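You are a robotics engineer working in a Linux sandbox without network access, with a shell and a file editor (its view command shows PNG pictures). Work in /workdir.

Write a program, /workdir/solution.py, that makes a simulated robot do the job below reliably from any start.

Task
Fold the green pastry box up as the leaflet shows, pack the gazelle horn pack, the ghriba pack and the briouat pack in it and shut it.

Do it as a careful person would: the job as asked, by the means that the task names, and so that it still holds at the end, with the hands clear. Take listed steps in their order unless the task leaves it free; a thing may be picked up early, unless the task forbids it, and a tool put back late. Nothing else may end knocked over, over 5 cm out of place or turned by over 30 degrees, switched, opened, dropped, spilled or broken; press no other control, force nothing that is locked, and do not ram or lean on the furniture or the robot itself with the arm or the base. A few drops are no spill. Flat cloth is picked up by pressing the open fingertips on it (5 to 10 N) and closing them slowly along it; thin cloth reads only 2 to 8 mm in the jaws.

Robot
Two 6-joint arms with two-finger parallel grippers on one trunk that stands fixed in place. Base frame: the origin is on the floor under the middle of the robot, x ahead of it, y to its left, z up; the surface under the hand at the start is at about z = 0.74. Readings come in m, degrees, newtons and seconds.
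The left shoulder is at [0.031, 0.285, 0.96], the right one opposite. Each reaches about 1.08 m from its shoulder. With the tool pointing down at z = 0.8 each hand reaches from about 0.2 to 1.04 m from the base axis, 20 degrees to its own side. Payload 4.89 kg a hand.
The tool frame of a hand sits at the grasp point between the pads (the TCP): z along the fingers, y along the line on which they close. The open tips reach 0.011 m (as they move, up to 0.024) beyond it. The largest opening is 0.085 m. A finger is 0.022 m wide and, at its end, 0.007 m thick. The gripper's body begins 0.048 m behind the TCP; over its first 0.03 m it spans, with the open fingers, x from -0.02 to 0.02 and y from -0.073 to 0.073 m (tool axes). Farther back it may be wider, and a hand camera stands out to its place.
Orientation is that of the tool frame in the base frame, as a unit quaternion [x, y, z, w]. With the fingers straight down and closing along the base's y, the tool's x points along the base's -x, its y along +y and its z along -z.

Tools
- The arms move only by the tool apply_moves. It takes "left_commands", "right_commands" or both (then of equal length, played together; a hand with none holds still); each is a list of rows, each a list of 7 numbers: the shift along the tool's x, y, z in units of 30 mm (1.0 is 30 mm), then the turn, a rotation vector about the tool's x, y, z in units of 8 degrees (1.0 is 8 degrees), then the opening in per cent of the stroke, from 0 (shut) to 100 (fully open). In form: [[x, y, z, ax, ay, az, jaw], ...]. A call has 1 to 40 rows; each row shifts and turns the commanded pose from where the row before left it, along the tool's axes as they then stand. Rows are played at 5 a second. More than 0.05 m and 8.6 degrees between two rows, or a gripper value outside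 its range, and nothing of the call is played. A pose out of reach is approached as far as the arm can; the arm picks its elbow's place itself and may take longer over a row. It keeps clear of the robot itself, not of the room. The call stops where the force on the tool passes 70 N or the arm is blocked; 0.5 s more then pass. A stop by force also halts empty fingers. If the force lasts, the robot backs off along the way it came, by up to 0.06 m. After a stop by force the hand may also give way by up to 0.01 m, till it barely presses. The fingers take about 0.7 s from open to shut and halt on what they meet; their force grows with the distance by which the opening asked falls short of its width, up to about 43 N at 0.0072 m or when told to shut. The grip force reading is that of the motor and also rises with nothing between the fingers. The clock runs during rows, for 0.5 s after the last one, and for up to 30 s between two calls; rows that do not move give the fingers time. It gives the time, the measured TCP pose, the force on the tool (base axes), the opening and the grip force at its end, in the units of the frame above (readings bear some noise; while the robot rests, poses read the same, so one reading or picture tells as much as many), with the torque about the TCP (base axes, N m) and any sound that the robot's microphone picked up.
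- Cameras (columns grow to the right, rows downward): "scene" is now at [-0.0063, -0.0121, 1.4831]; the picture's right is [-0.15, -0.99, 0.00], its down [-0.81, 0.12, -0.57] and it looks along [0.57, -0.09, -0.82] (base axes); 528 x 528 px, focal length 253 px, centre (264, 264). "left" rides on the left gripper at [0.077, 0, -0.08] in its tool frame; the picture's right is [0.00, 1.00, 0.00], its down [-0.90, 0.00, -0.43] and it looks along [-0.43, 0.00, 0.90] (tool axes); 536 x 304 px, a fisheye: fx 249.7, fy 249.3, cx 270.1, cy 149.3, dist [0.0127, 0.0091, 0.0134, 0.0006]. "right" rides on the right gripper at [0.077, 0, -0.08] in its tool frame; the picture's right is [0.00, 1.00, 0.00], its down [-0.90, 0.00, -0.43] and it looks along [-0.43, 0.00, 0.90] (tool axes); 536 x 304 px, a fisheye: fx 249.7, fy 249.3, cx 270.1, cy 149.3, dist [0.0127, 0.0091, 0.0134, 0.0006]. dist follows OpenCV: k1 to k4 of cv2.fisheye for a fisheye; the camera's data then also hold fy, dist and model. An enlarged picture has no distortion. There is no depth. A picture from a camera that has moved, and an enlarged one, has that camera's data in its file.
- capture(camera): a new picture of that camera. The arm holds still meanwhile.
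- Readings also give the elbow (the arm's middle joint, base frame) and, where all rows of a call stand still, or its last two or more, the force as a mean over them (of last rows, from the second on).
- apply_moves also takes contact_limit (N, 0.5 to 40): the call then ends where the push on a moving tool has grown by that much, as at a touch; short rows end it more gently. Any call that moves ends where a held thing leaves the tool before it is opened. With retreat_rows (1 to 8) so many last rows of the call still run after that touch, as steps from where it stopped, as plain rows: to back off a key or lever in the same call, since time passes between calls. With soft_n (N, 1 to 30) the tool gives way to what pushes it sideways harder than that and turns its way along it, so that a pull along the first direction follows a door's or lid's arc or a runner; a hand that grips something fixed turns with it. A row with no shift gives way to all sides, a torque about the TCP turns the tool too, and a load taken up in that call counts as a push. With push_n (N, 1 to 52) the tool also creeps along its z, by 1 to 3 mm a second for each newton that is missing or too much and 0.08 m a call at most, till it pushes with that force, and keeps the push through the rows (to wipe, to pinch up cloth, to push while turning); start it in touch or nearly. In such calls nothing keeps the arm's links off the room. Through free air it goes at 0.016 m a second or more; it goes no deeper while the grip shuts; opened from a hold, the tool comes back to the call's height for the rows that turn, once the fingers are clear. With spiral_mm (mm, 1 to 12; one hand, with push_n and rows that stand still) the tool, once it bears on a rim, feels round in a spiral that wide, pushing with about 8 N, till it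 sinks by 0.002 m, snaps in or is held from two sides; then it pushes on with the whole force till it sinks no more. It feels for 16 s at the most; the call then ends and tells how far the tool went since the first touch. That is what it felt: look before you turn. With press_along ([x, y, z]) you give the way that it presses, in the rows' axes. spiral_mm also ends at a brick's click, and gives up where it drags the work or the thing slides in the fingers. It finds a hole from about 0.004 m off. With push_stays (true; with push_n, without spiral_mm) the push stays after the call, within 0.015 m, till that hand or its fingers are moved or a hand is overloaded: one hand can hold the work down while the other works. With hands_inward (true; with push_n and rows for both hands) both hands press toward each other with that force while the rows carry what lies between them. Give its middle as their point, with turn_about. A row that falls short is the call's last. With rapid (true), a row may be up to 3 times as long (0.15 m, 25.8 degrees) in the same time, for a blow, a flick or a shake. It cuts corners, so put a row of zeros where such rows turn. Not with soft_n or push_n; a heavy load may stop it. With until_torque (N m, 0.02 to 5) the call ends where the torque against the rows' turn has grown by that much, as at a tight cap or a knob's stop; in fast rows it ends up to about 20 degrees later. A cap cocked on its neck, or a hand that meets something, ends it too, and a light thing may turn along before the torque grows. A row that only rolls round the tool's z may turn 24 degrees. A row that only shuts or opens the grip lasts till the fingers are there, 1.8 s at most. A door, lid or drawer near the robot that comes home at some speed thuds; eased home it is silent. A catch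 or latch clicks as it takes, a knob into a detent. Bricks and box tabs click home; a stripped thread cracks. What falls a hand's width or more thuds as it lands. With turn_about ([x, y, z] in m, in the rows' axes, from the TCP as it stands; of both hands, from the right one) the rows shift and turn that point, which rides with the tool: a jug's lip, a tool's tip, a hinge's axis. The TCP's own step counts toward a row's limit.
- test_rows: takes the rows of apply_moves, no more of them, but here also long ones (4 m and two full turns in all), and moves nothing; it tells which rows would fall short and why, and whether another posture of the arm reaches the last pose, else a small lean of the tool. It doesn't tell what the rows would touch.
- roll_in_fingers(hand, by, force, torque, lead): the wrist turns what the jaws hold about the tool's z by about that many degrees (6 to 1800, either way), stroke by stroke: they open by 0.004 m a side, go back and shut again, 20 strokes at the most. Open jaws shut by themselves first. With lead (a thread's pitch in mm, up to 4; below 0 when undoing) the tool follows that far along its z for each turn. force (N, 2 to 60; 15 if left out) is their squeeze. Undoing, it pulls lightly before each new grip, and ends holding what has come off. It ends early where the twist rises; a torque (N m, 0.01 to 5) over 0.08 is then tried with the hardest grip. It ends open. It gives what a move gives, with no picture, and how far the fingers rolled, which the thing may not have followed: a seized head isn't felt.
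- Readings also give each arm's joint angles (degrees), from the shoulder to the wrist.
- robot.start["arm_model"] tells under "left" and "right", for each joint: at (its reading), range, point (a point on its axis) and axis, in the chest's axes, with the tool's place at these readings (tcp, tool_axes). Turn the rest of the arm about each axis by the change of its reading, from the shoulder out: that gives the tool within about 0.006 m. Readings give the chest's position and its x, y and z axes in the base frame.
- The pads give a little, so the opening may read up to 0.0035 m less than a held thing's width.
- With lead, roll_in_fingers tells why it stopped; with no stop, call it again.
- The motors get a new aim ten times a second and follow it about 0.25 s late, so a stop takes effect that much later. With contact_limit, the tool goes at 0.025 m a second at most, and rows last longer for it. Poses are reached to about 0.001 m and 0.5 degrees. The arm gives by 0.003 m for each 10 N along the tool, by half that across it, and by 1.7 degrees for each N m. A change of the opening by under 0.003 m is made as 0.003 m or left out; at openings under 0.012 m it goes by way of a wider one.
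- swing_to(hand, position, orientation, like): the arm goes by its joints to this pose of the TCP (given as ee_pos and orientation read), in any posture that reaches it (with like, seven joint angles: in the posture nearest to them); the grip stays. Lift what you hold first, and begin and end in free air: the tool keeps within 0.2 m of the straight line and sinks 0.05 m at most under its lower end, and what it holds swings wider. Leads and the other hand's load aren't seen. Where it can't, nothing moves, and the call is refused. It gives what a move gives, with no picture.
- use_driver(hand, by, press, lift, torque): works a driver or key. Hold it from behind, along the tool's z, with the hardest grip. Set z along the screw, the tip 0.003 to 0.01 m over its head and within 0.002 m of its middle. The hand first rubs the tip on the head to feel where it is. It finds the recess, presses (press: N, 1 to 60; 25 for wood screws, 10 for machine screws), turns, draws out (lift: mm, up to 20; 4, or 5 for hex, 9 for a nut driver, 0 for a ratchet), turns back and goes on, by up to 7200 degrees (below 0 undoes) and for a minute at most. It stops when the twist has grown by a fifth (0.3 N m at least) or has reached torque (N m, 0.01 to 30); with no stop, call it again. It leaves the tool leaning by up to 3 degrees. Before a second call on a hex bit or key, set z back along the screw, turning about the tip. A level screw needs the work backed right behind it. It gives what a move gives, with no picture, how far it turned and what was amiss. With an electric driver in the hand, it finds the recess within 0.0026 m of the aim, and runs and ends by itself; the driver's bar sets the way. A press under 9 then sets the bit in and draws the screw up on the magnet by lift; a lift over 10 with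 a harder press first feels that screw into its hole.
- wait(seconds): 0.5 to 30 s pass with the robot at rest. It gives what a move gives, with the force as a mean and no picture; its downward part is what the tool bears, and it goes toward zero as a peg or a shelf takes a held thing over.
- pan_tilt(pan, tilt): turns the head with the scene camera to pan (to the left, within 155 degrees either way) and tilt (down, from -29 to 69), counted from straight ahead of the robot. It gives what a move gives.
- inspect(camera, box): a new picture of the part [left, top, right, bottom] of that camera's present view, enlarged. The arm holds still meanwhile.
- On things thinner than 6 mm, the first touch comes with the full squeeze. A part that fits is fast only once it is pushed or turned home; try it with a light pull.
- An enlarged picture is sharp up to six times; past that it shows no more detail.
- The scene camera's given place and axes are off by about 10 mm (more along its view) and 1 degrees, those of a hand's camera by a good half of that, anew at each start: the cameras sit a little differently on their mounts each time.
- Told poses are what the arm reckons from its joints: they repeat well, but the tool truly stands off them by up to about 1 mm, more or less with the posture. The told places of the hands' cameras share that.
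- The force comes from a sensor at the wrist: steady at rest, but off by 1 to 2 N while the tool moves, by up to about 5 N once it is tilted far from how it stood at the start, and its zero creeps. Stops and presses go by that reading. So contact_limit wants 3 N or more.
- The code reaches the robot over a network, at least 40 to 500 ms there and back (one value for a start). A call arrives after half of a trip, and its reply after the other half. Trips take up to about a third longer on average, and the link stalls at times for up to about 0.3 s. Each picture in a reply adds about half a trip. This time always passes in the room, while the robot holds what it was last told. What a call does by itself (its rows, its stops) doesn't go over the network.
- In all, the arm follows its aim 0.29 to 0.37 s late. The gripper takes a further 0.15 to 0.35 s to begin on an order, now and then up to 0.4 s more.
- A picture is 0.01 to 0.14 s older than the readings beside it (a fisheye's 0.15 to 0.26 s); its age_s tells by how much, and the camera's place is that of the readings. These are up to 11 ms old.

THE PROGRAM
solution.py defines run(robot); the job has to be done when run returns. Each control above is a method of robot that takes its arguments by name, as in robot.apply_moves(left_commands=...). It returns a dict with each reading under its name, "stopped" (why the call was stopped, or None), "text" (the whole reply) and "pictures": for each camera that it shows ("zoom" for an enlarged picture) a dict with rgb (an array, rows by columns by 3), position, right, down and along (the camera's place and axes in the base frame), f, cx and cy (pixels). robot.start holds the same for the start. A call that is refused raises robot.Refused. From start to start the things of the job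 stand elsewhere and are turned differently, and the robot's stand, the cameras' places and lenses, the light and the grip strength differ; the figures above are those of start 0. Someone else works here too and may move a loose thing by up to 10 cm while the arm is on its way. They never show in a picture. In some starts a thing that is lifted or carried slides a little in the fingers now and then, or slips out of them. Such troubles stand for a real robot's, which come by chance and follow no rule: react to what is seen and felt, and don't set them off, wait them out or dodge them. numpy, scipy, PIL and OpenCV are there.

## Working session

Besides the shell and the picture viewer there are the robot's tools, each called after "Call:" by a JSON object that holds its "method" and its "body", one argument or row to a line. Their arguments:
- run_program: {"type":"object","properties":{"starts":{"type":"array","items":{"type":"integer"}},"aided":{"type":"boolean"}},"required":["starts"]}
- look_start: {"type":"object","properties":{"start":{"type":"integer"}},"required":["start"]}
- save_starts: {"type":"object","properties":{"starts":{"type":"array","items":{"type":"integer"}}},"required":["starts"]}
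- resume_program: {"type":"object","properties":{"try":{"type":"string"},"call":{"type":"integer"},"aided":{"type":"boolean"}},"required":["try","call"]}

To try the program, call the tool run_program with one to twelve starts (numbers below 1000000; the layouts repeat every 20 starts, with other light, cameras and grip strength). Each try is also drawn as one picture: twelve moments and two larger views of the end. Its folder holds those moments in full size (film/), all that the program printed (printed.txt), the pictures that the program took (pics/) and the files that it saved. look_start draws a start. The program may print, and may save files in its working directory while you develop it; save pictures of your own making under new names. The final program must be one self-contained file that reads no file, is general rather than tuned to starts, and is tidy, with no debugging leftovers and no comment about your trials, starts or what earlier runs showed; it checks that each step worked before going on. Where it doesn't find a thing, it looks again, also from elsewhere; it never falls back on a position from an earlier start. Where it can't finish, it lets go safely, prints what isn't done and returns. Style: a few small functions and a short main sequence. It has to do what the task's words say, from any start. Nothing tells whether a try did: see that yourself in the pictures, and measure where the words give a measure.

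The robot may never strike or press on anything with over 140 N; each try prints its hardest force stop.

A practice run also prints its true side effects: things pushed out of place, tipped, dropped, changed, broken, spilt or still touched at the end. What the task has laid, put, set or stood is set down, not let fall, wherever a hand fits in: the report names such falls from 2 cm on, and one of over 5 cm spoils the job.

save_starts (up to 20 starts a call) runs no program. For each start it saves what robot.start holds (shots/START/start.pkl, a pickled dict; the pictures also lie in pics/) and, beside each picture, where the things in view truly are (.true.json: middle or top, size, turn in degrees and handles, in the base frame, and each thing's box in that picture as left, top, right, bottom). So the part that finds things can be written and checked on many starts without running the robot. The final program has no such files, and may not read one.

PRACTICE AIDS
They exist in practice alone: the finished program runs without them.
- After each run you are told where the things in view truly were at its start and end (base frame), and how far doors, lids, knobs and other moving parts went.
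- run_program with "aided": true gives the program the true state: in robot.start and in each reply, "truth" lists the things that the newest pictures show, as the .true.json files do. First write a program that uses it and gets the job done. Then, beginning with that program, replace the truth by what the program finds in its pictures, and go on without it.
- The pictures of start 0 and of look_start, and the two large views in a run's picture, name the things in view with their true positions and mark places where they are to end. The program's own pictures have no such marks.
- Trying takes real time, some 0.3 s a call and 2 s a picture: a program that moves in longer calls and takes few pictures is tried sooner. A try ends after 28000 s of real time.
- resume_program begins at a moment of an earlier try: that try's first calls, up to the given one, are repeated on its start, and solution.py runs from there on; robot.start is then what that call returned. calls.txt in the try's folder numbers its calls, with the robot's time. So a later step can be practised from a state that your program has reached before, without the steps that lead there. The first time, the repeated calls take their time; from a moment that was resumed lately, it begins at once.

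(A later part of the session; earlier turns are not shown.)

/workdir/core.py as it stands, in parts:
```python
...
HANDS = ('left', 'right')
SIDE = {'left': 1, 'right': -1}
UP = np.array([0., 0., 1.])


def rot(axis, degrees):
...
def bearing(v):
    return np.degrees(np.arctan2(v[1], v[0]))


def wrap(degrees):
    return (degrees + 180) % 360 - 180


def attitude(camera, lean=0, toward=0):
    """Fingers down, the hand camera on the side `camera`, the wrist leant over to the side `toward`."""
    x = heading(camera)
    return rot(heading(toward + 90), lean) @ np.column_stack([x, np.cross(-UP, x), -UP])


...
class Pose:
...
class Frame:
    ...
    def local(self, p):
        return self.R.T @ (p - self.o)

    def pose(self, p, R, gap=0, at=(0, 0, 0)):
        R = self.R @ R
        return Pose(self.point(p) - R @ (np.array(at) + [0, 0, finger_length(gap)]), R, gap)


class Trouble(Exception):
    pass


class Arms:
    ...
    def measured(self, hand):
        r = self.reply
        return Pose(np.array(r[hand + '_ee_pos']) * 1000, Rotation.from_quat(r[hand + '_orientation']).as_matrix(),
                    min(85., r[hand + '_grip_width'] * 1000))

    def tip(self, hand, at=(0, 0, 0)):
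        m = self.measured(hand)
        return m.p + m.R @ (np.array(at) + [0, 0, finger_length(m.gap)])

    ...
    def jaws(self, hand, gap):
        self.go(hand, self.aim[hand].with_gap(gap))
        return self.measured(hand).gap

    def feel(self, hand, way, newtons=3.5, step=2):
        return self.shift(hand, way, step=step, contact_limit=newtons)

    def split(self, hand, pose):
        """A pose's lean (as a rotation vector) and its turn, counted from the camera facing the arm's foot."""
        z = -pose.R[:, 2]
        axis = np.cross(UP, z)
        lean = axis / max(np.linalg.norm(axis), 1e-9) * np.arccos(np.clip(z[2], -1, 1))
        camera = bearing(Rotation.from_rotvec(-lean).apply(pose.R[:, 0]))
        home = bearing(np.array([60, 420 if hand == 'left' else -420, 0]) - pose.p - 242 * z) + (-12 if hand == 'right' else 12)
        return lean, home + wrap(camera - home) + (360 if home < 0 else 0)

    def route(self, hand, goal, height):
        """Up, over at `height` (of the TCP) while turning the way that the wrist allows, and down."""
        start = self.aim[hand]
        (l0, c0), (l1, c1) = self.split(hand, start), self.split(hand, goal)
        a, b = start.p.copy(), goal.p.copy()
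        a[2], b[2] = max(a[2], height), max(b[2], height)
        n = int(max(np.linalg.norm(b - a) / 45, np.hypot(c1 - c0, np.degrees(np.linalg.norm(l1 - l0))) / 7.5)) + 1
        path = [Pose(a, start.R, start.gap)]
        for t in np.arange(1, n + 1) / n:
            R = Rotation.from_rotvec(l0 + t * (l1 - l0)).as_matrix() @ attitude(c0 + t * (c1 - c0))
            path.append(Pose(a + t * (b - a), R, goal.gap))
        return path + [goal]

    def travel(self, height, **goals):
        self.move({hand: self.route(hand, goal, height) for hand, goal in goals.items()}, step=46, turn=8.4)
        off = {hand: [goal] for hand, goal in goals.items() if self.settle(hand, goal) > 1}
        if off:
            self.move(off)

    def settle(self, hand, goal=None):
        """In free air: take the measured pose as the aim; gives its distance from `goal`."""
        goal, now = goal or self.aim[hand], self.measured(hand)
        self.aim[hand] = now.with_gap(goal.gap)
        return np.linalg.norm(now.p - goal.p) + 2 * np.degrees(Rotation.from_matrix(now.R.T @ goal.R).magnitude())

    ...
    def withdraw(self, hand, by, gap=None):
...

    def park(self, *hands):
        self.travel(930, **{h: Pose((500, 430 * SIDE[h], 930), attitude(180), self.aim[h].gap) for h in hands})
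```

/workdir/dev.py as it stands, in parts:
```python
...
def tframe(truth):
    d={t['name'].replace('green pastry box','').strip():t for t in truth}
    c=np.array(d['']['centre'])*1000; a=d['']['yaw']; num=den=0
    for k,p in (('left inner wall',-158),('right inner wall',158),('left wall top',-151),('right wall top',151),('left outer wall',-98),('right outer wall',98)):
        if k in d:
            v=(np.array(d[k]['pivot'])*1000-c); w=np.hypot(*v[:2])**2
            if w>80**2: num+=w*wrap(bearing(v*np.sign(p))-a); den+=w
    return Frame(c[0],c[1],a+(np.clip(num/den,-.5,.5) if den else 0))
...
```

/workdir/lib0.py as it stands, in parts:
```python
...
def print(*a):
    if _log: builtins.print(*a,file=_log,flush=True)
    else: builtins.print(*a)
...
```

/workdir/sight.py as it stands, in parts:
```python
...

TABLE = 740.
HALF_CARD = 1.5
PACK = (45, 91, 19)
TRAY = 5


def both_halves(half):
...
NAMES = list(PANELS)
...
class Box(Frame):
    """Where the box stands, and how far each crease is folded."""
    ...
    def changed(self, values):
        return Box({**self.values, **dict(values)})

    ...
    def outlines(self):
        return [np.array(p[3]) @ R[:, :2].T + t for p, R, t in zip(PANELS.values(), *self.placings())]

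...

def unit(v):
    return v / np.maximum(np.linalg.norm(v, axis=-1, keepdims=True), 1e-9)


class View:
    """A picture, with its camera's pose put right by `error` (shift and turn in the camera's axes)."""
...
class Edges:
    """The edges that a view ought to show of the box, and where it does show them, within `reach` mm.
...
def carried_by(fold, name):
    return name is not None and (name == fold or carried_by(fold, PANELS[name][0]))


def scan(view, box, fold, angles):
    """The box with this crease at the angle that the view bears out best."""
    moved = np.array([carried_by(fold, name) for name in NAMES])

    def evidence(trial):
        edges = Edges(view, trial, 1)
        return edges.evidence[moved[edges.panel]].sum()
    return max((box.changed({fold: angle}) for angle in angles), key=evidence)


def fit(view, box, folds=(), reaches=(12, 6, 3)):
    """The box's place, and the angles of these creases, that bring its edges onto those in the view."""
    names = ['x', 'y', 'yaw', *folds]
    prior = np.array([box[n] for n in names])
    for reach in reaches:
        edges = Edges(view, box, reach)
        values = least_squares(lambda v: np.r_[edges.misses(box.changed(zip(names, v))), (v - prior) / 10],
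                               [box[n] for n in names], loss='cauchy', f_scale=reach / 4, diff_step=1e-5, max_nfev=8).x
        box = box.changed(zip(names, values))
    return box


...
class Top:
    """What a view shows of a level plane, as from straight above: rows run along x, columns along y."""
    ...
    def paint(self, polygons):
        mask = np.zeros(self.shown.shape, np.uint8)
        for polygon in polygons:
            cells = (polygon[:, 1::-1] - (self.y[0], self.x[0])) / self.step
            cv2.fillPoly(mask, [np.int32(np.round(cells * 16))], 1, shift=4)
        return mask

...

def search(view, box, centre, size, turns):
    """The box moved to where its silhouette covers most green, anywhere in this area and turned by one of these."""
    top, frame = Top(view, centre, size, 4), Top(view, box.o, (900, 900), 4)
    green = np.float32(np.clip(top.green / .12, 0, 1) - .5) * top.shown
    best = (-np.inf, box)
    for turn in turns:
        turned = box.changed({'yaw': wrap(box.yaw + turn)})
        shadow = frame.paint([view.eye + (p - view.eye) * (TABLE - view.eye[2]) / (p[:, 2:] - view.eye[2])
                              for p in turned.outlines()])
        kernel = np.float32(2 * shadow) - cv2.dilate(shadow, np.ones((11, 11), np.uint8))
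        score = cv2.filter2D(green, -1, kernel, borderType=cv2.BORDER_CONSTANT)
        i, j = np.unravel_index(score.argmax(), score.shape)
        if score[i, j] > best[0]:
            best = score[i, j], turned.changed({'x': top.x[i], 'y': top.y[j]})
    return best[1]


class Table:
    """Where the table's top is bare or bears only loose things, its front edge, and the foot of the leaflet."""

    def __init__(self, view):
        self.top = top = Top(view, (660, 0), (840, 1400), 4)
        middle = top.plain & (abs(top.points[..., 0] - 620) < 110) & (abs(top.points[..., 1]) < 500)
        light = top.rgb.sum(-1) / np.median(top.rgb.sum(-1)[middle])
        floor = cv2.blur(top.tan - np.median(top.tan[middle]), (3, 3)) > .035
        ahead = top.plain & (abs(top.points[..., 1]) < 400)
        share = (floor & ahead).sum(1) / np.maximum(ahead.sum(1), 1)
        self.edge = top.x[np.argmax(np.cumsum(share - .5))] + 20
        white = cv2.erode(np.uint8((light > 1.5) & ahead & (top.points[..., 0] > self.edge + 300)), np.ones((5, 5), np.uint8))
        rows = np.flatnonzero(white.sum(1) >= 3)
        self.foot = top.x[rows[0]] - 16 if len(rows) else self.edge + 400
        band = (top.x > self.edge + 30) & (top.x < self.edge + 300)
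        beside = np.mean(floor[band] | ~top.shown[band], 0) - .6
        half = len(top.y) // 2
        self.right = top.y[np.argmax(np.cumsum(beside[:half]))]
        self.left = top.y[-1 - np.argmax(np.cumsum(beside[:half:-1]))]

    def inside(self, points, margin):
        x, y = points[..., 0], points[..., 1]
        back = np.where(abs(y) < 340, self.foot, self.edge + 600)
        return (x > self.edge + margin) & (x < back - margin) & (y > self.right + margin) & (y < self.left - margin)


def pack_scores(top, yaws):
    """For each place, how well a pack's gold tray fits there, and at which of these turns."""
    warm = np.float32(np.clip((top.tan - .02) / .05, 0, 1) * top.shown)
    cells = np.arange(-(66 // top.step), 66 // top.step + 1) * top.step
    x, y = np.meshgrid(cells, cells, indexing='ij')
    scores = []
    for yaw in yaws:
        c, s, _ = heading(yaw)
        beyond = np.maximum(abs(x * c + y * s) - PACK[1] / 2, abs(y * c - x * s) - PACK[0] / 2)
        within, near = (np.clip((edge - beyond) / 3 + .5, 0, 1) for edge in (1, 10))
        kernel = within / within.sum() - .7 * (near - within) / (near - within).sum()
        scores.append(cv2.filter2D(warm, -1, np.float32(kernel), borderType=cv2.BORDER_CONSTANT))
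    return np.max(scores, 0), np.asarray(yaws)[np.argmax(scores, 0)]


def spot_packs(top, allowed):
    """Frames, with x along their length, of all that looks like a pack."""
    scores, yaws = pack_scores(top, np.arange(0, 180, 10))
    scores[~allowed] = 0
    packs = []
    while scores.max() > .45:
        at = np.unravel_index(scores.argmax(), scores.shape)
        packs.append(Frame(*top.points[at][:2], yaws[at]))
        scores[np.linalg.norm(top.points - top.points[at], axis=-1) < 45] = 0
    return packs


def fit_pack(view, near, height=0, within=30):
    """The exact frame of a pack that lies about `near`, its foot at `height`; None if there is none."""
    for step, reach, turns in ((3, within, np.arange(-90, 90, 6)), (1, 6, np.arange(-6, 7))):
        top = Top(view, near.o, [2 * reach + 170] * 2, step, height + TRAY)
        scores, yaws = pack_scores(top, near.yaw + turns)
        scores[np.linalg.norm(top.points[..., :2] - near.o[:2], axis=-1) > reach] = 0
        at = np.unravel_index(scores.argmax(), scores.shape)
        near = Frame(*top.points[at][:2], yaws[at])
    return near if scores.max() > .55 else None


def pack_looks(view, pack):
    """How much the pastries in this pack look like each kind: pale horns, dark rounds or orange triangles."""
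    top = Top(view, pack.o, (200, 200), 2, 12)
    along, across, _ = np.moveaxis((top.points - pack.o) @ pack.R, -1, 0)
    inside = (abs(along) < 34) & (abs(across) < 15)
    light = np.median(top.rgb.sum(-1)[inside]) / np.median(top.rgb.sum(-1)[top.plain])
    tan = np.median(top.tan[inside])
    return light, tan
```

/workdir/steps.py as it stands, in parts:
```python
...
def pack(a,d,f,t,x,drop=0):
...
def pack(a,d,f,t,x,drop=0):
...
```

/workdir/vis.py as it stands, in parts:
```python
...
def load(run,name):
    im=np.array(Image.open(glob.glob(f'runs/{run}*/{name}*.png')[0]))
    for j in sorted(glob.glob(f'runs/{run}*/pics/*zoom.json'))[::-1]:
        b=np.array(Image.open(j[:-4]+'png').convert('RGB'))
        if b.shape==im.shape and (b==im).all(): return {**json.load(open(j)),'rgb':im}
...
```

```bash
cd /workdir; cp core.py core_048.py; cp sight.py sight_048.py; python3 - <<'E'
import re
s=open('sight.py').read()
# table
a=s.index('class Table:'); b=s.index('def pack_scores')
s=s[:a]+'''class Table:
    """The table's front edge, the foot of the leaflet that stands at its back, and where its top is bare."""

    def __init__(self, view):
        self.top = top = Top(view, *WORKSPACE, 4)
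        x, y = top.points[..., 0], top.points[..., 1]
        middle = top.plain & (abs(x - 620) < 110) & (abs(y) < 500)
        light = top.rgb.sum(-1) / np.median(top.rgb.sum(-1)[middle])
        warm = cv2.blur(top.tan - np.median(top.tan[middle]), (3, 3)) > .035
        ahead = top.plain & (abs(y) < 400)
        floor_share = (warm & ahead).sum(1) / np.maximum(ahead.sum(1), 1)
        self.edge = top.x[np.argmax(np.cumsum(floor_share - .5))] + 20
        white = np.uint8((light > 1.5) & ahead & (x > self.edge + 300))
        rows = np.flatnonzero(cv2.erode(white, np.ones((5, 5), np.uint8)).sum(1) >= 3)
        self.foot = top.x[rows[0]] - 16 if len(rows) else self.edge + 400
        self.within = (x > self.edge - 10) & (x < np.where(abs(y) < 340, self.foot, self.edge + 600))
        self.bare = self.within & (x > self.edge) & (abs(y) < 570) & top.plain & (light < 1.5)


'''+s[b:]
s=s.replace("TRAY = 5\n","TRAY = 5\nWORKSPACE = (660, 0), (840, 1200)\n")
a=s.index('def scan('); b=s.index('def fit(')
s=s[:a]+'''def scan(view, box, states):
    """The box in that one of these states (crease angles, by name) that the view bears out best."""
    moved = np.array([any(carried_by(fold, name) for fold in states[0]) for name in NAMES])

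    def evidence(trial):
        edges = Edges(view, trial, 1)
        return edges.evidence[moved[edges.panel]].sum()
    return max((box.changed(state) for state in states), key=evidence)


'''+s[b:]
a=s.index('def search('); b=s.index('class Table:')
s=s[:a]+'''def search(view, box):
    """The box moved and turned to where its silhouette covers most green."""
    top, frame = Top(view, *WORKSPACE, 4), Top(view, box.o, (900, 900), 4)
    green = np.float32(np.clip(top.green / .12, 0, 1) - .5) * top.shown
    best = (-np.inf, box)
    for turn in range(0, 360, 5):
        turned = box.changed({'yaw': wrap(box.yaw + turn)})
        shadow = frame.paint([view.eye + (p - view.eye) * (TABLE - view.eye[2]) / (p[:, 2:] - view.eye[2])
                              for p in turned.outlines()])
        kernel = np.float32(2 * shadow) - cv2.dilate(shadow, np.ones((11, 11), np.uint8))
        score = cv2.filter2D(green, -1, kernel, borderType=cv2.BORDER_CONSTANT)
        i, j = np.unravel_index(score.argmax(), score.shape)
        if score[i, j] > best[0]:
            best = score[i, j], turned.changed({'x': top.x[i], 'y': top.y[j]})
    return fit(view, best[1], reaches=(20, 10, 6))


'''+s[b:]
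a=s.index('def spot_packs('); b=s.index('def fit_pack(')
s=s[:a]+'''def spot_packs(view, table):
    """Frames, with x along their length, of all on the table that looks like a pack."""
    top = Top(view, *WORKSPACE, 4, TRAY)
    scores, yaws = pack_scores(top, np.arange(0, 180, 10))
    scores[~table.within] = 0
    packs = []
    while scores.max() > .45 and len(packs) < 6:
        at = np.unravel_index(scores.argmax(), scores.shape)
        packs.append(Frame(*top.points[at][:2], yaws[at]))
        along, across, _ = np.moveaxis(packs[-1].local(top.points), -1, 0)
        scores[(abs(along) < 70) & (abs(across) < 42)] = 0
    return packs


'''+s[b:]
a=s.index('def pack_looks(')
s=s[:a]+'''def unlikeness(view, pack):
    """For each kind of pack, how far the pastries in this one are from it in lightness and in colour."""
    top = Top(view, pack.o, (200, 200), 2, 12)
    along, across, _ = np.moveaxis(pack.local(top.points), -1, 0)
    inside = (abs(along) < 34) & (abs(across) < 15)
    light = np.median(top.rgb.sum(-1)[inside]) / np.median(top.rgb.sum(-1)[top.plain])
    looks = np.array([light, np.median(top.tan[inside])])
    return [np.linalg.norm((looks - kind) / (.3, .07)) for kind in PASTRIES.values()]
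'''
s=s.replace("WORKSPACE = (660","PASTRIES = {'gazelle horn pack': (1.4, .19), 'ghriba pack': (.95, .1), 'briouat pack': (1., .33)}\nWORKSPACE = (660")
open('sight.py','w').write(s)
c=open('core.py').read()
c=c.replace("return self.R.T @ (p - self.o)","return (p - self.o) @ self.R")
open('core.py','w').write(c)
E
cat > t_tab.py <<'E'
from vis import *
from scipy.optimize import linear_sum_assignment
ims=[]
for s in range(20):
    st=pickle.load(open(f'shots/{s}/start.pkl','rb')); T=json.load(open(f'shots/{s}/pics/000_scene.true.json'))['things']
    v=View(st['pictures']['scene'],np.zeros(6)); t0=time.time(); b=search(v,Box(dict(x=600,y=0,yaw=0))); t=Table(v); f=tframe(T)
    P=spot_packs(v,t); o=[]
    for p in P:
        q=min([q for q in T if q['name'].endswith('pack')],key=lambda q:np.linalg.norm(np.array(q['centre'])*1000-p.o)); u=unlikeness(v,p); o.append('%s %.0f (%s %.1f)'%(q['name'][:3],np.linalg.norm((np.array(q['centre'])*1000-p.o)[:2]),list(PASTRIES)[np.argmin(u)][:3],min(u)))
    print(s,(b.o-f.o)[:2].round(),round(wrap(b.yaw-f.yaw)),t.edge,t.foot,*sorted(o),round(time.time()-t0,1))
    im=np.uint8(t.top.rgb); im[~t.bare,0]=255; ims.append(im[::-1,::-1])
Image.fromarray(np.vstack([np.hstack(ims[i:i+5]) for i in range(0,20,5)])).save('pics/m.png')
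E
python3 t_tab.py
```

```text
0 [1. 1.] 1 444 960 bri 12 (bri 0.5) gaz 8 (gaz 0.3) ghr 3 (ghr 0.7) 0.5
1 [-2.  3.] -1 336 788 bri 22 (bri 0.4) bri 280 (ghr 1.5) bri 287 (ghr 0.9) gaz 13 (gaz 0.1) ghr 9 (ghr 0.7) 0.4
2 [ 2. 24.] 2 444 984 bri 30 (bri 0.3) gaz 19 (gaz 0.1) ghr 36 (ghr 0.3) 0.4
3 [-8. 17.] 0 476 948 bri 12 (bri 0.1) gaz 22 (gaz 0.2) ghr 24 (ghr 0.3) 0.4
4 [  2. -18.] -1 440 944 bri 11 (bri 0.2) gaz 14 (gaz 0.4) ghr 19 (ghr 0.5) 0.4
5 [ 3. -5.] -1 392 920 bri 13 (bri 0.2) gaz 15 (gaz 0.1) ghr 5 (ghr 0.6) 0.4
6 [-2. -5.] 0 440 888 bri 14 (bri 0.4) gaz 4 (gaz 0.2) ghr 10 (ghr 0.6) 0.4
7 [8. 4.] 0 444 896 bri 12 (bri 0.4) bri 247 (ghr 1.4) gaz 7 (gaz 0.5) ghr 6 (ghr 0.7) 0.4
8 [-13. -18.] -1 384 832 bri 28 (bri 0.5) gaz 22 (gaz 0.1) ghr 19 (ghr 0.3) 0.4
9 [9. 8.] 0 348 812 bri 22 (bri 0.2) gaz 10 (gaz 0.5) ghr 11 (ghr 0.2) 0.4
10 [-30. -13.] 0 412 880 bri 38 (bri 0.6) gaz 36 (gaz 0.4) ghr 37 (ghr 0.6) 0.4
11 [-24.  12.] 0 368 864 bri 41 (bri 0.1) gaz 33 (gaz 0.5) ghr 22 (ghr 0.6) 0.4
12 [14. -4.] 0 352 836 bri 13 (bri 0.2) gaz 13 (gaz 0.0) ghr 11 (ghr 0.3) 0.4
13 [-3. -0.] -1 340 868 bri 12 (bri 1.3) gaz 19 (gaz 0.3) ghr 12 (ghr 0.8) 0.4
14 [10. -2.] 1 444 908 bri 36 (bri 0.9) gaz 14 (gaz 0.1) ghr 8 (ghr 0.5) 0.4
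15 [-16. -25.] 0 476 952 bri 26 (bri 1.3) gaz 21 (gaz 0.4) ghr 26 (ghr 0.7) 0.4
16 [ 17. -10.] 0 456 956 bri 12 (bri 0.5) gaz 18 (gaz 0.3) ghr 18 (ghr 0.5) 0.4
17 [-2.  3.] 0 492 972 bri 11 (bri 0.6) gaz 8 (gaz 0.1) ghr 390 (ghr 0.9) ghr 400 (ghr 1.3) ghr 6 (ghr 0.6) 0.5
18 [23. 28.] 0 460 892 bri 34 (bri 0.5) gaz 34 (gaz 0.2) ghr 49 (ghr 0.8) 0.5
19 [ 7. -9.] 0 352 764 bri 20 (bri 0.5) gaz 9 (gaz 0.3) ghr 13 (ghr 0.7) 0.4
```

View /workdir/pics/m.png

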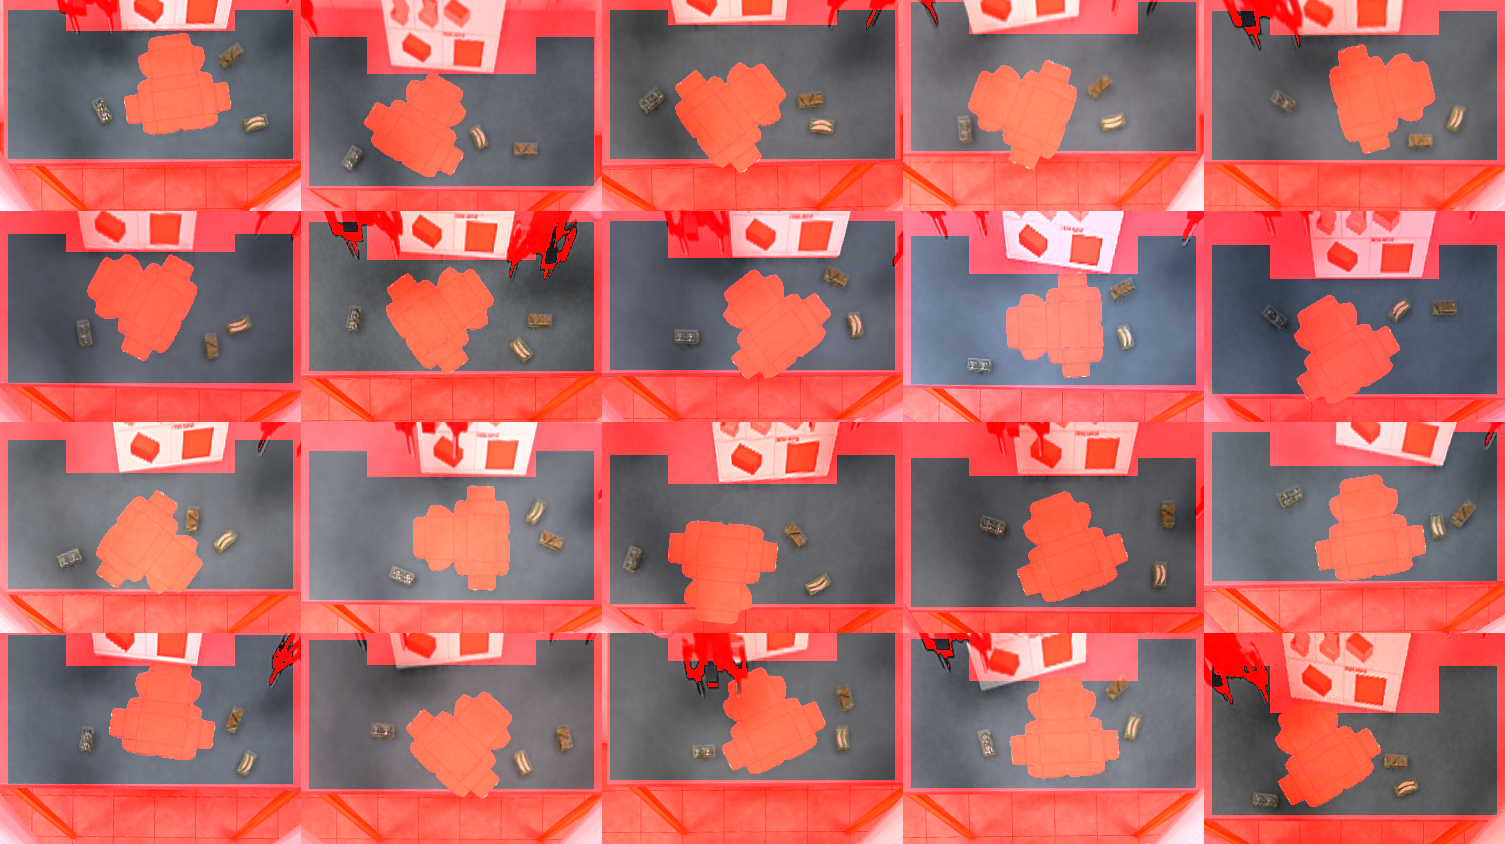

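```bash
cd /workdir; python3 - <<'E'
s=open('sight.py').read()
s=s.replace("white = np.uint8((light > 1.5)","white = np.uint8((light > 1.33)")
s=s.replace("self.within = (x > self.edge - 10) & (x < np.where(abs(y) < 340, self.foot, self.edge + 600))","self.within = (x > self.edge) & (x < np.where(abs(y) < 340, self.foot, self.edge + 600)) & (abs(y) < 570)")
s=s.replace("self.bare = self.within & (x > self.edge) & (abs(y) < 570) & top.plain & (light < 1.5)","self.bare = self.within & top.plain & (light < 1.5)")
open('sight.py','w').write(s)
c=open('core.py').read()
a=c.index("    def split(self"); b=c.index("    def route(self")
c=c[:a]+c[b:]
c=c.replace("self.split(hand, start), self.split(hand, goal)","posture(hand, start)[:2], posture(hand, goal)[:2]")
c=c.replace("class Trouble(Exception):\n    pass\n",'''def posture(hand, pose):
    """A pose's lean (a rotation vector), its turn within the wrist's range, and its margin from the arm's limits."""
    back = -pose.R[:, 2]
    lean = unit(np.cross(UP, back)) * np.arccos(np.clip(back[2], -1, 1))
    camera = bearing(Rotation.from_rotvec(-lean).apply(pose.R[:, 0]))
    inward = np.array([60, 420 * SIDE[hand]]) - (pose.p + 242 * back)[:2]
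    middle, reach = bearing(inward) % 360 + 12 * SIDE[hand], np.linalg.norm(inward)
    turn = wrap(camera - middle)
    return lean, middle + turn, min((reach - 300) / 2, (900 - reach) / 2, 172 - abs(turn))


def ease(hand, poses):
    return min(posture(hand, pose)[2] for pose in poses)


class Trouble(Exception):
    """Something did not go as planned."""
''')
c=c.replace("def attitude(",'''def unit(v):
    return v / np.maximum(np.linalg.norm(v, axis=-1, keepdims=True), 1e-9)


def attitude(''')
a=c.index("    def park(self")
c=c[:a]+'''    def wait(self, seconds):
        self.reply = self.robot.wait(seconds=seconds)

    def park(self, *hands):
        goals = {h: Pose((440, 480 * SIDE[h], PARKED), attitude(180), self.aim[h].gap) for h in hands or HANDS}
        away = {h: goal for h, goal in goals.items() if self.settle(h, goal) > 5}
        if away:
            self.travel(PARKED, **away)

    def holds_pack(self, hand):
        return self.aim[hand].gap + 2 < self.measured(hand).gap and 40 < self.measured(hand).gap < 50

    def retreat(self):
        """From wherever a move was broken off: set down what is held, let go, back out and park."""
        for hand in HANDS:
            if self.holds_pack(hand):
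                self.feel(hand, (TABLE + 6 - self.tip(hand)[2]) * UP, step=5)
            if self.tip(hand)[2] < TABLE + 220:
                self.jaws(hand, min(85, self.measured(hand).gap + 14))
                self.withdraw(hand, -65 * self.aim[hand].R[:, 2])
        self.park()
'''
c=c.replace("UP = np.array([0., 0., 1.])","UP = np.array([0., 0., 1.])\nTABLE = 740.\nPARKED = 1000.").replace("z=740.","z=TABLE")
open('core.py','w').write(c)
s=open('sight.py').read()
s=s.replace("TABLE = 740.\n","").replace('''def unit(v):
    return v / np.maximum(np.linalg.norm(v, axis=-1, keepdims=True), 1e-9)


''','')
open('sight.py','w').write(s)
E
python3 t_tab.py | cut -c1-130; cat > /tmp/j6.py <<'E'
import sys; sys.path.insert(0,'/workdir')
from core import *
import pickle
for s in range(0,20,4):
    st=pickle.load(open(f'/workdir/shots/{s}/start.pkl','rb'))
    class R: start=st
    a=Arms(R)
    for h in HANDS:
        p=a.measured(h); inward=np.array([60,420*SIDE[h]])-p.p[:2]
        print(h,p.p.round(),st[h+'_joint angles'],round(bearing(inward)%360,1),round(bearing(p.R[:,0])%360,1),end=' | ')
    print()
print(st['arm_model']['left'])
E
python3 /tmp/j6.py
```

```text
0 [1. 1.] 1 444 960 bri 12 (bri 0.5) gaz 8 (gaz 0.3) ghr 3 (ghr 0.7) 0.5
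1 [-2.  3.] -1 336 784 bri 22 (bri 0.4) gaz 13 (gaz 0.1) ghr 9 (ghr 0.7) 0.5
2 [ 2. 24.] 2 444 984 bri 30 (bri 0.3) gaz 19 (gaz 0.1) ghr 36 (ghr 0.3) 0.5
3 [-8. 17.] 0 476 948 bri 12 (bri 0.1) gaz 22 (gaz 0.2) ghr 24 (ghr 0.3) 0.5
4 [  2. -18.] -1 440 940 bri 11 (bri 0.2) gaz 14 (gaz 0.4) ghr 19 (ghr 0.5) 0.5
5 [ 3. -5.] -1 392 920 bri 13 (bri 0.2) gaz 15 (gaz 0.1) ghr 5 (ghr 0.6) 0.5
6 [-2. -5.] 0 440 884 bri 14 (bri 0.4) gaz 4 (gaz 0.2) ghr 10 (ghr 0.6) 0.5
7 [8. 4.] 0 444 892 bri 12 (bri 0.4) bri 247 (ghr 1.4) gaz 7 (gaz 0.5) ghr 6 (ghr 0.7) 0.5
8 [-13. -18.] -1 384 832 bri 28 (bri 0.5) gaz 22 (gaz 0.1) ghr 19 (ghr 0.3) 0.5
9 [9. 8.] 0 348 808 bri 22 (bri 0.2) gaz 10 (gaz 0.5) ghr 11 (ghr 0.2) 0.5
10 [-30. -13.] 0 412 876 bri 38 (bri 0.6) gaz 36 (gaz 0.4) ghr 37 (ghr 0.6) 0.5
11 [-24.  12.] 0 368 864 bri 41 (bri 0.1) gaz 33 (gaz 0.5) ghr 22 (ghr 0.6) 0.5
12 [14. -4.] 0 352 836 bri 13 (bri 0.2) gaz 13 (gaz 0.0) ghr 11 (ghr 0.3) 0.5
13 [-3. -0.] -1 340 868 bri 12 (bri 1.3) gaz 19 (gaz 0.3) ghr 12 (ghr 0.8) 0.5
14 [10. -2.] 1 444 904 bri 36 (bri 0.9) gaz 14 (gaz 0.1) ghr 8 (ghr 0.5) 0.5
15 [-16. -25.] 0 476 952 bri 26 (bri 1.3) gaz 21 (gaz 0.4) ghr 26 (ghr 0.7) 0.5
16 [ 17. -10.] 0 456 952 bri 12 (bri 0.5) gaz 18 (gaz 0.3) ghr 18 (ghr 0.5) 0.5
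17 [-2.  3.] 0 492 968 bri 11 (bri 0.6) gaz 8 (gaz 0.1) ghr 6 (ghr 0.6) 0.5
18 [23. 28.] 0 460 880 bri 34 (bri 0.5) gaz 34 (gaz 0.2) ghr 49 (ghr 0.8) 0.5
19 [ 7. -9.] 0 352 764 bri 20 (bri 0.5) gaz 9 (gaz 0.3) ghr 13 (ghr 0.7) 0.5
left [664. 155. 979.] [12.0, 24.3, 0.0, 84.6, 108.9, 90.0, 12.1] 156.3 180.1 | right [ 614. -374. 1062.] [-9.2, 7.5, 0.0, 93.8, 101.3, 90.2, -9.3] 184.7 180.1 | 
left [ 529.  186. 1061.] [11.7, 3.2, 0.0, 98.8, 101.9, 90.0, 11.8] 153.5 180.1 | right [ 659. -448. 1005.] [-15.6, 15.4, 0.0, 92.9, 108.3, 90.0, -15.6] 177.4 180.0 | 
left [ 572.  225. 1069.] [6.7, 6.2, 0.0, 94.3, 100.5, 90.0, 6.8] 159.2 180.2 | right [ 547. -328. 1082.] [-5.0, -1.4, 0.0, 100.3, 98.9, 90.0, -4.8] 190.8 179.9 | 
left [ 638.  422. 1075.] [-13.6, 10.1, 0.0, 88.9, 99.0, 90.0, -13.5] 180.1 180.1 | right [ 595. -172. 1061.] [11.8, 12.1, 0.0, 88.6, 100.7, 90.0, 11.8] 204.9 180.0 | 
left [ 579.  162. 1066.] [13.1, 10.5, 0.0, 89.7, 100.3, 90.0, 13.1] 153.5 180.0 | right [ 657. -300. 1018.] [-1.4, 16.0, 0.0, 90.1, 106.1, 90.0, -1.3] 191.4 180.0 | 
{'at': [13.09, 10.52, 0.0, 89.71, 100.25, 89.96, 13.12], 'range': [[-170.0, 170.0], [-95.0, 112.0], [0.0, 0.0], [2.0, 164.0], [-66.0, 273.0], [-170.0, 170.0], [-175.0, 175.0]], 'point': [[0.06, 0.42, 0.0], [0.0287, 0.2856, 0.0], [0.0287, 0.2856, 0.0], [0.134, 0.3956, 0.4179], [0.5097, 0.3082, 0.3482], [0.481, 0.1845, 0.3482], [0.5784, 0.1618, 0.2483]], 'axis': [[0.0, 0.0, -1.0], [0.2265, 0.974, 0.0], [0.0, 0.0, 0.0], [0.2265, 0.974, 0.0], [-0.2265, -0.974, 0.0], [0.974, -0.2265, 0.0004], [-0.0002, 0.0008, 1.0]], 'slides': [False, False, False, False, False, False, False], 'tcp': [0.5784, 0.1617, 0.1062], 'tool_axes': [[-1.0, -0.0004, -0.0002], [-0.0004, 1.0, -0.0008], [0.0002, -0.0008, -1.0]]}
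```

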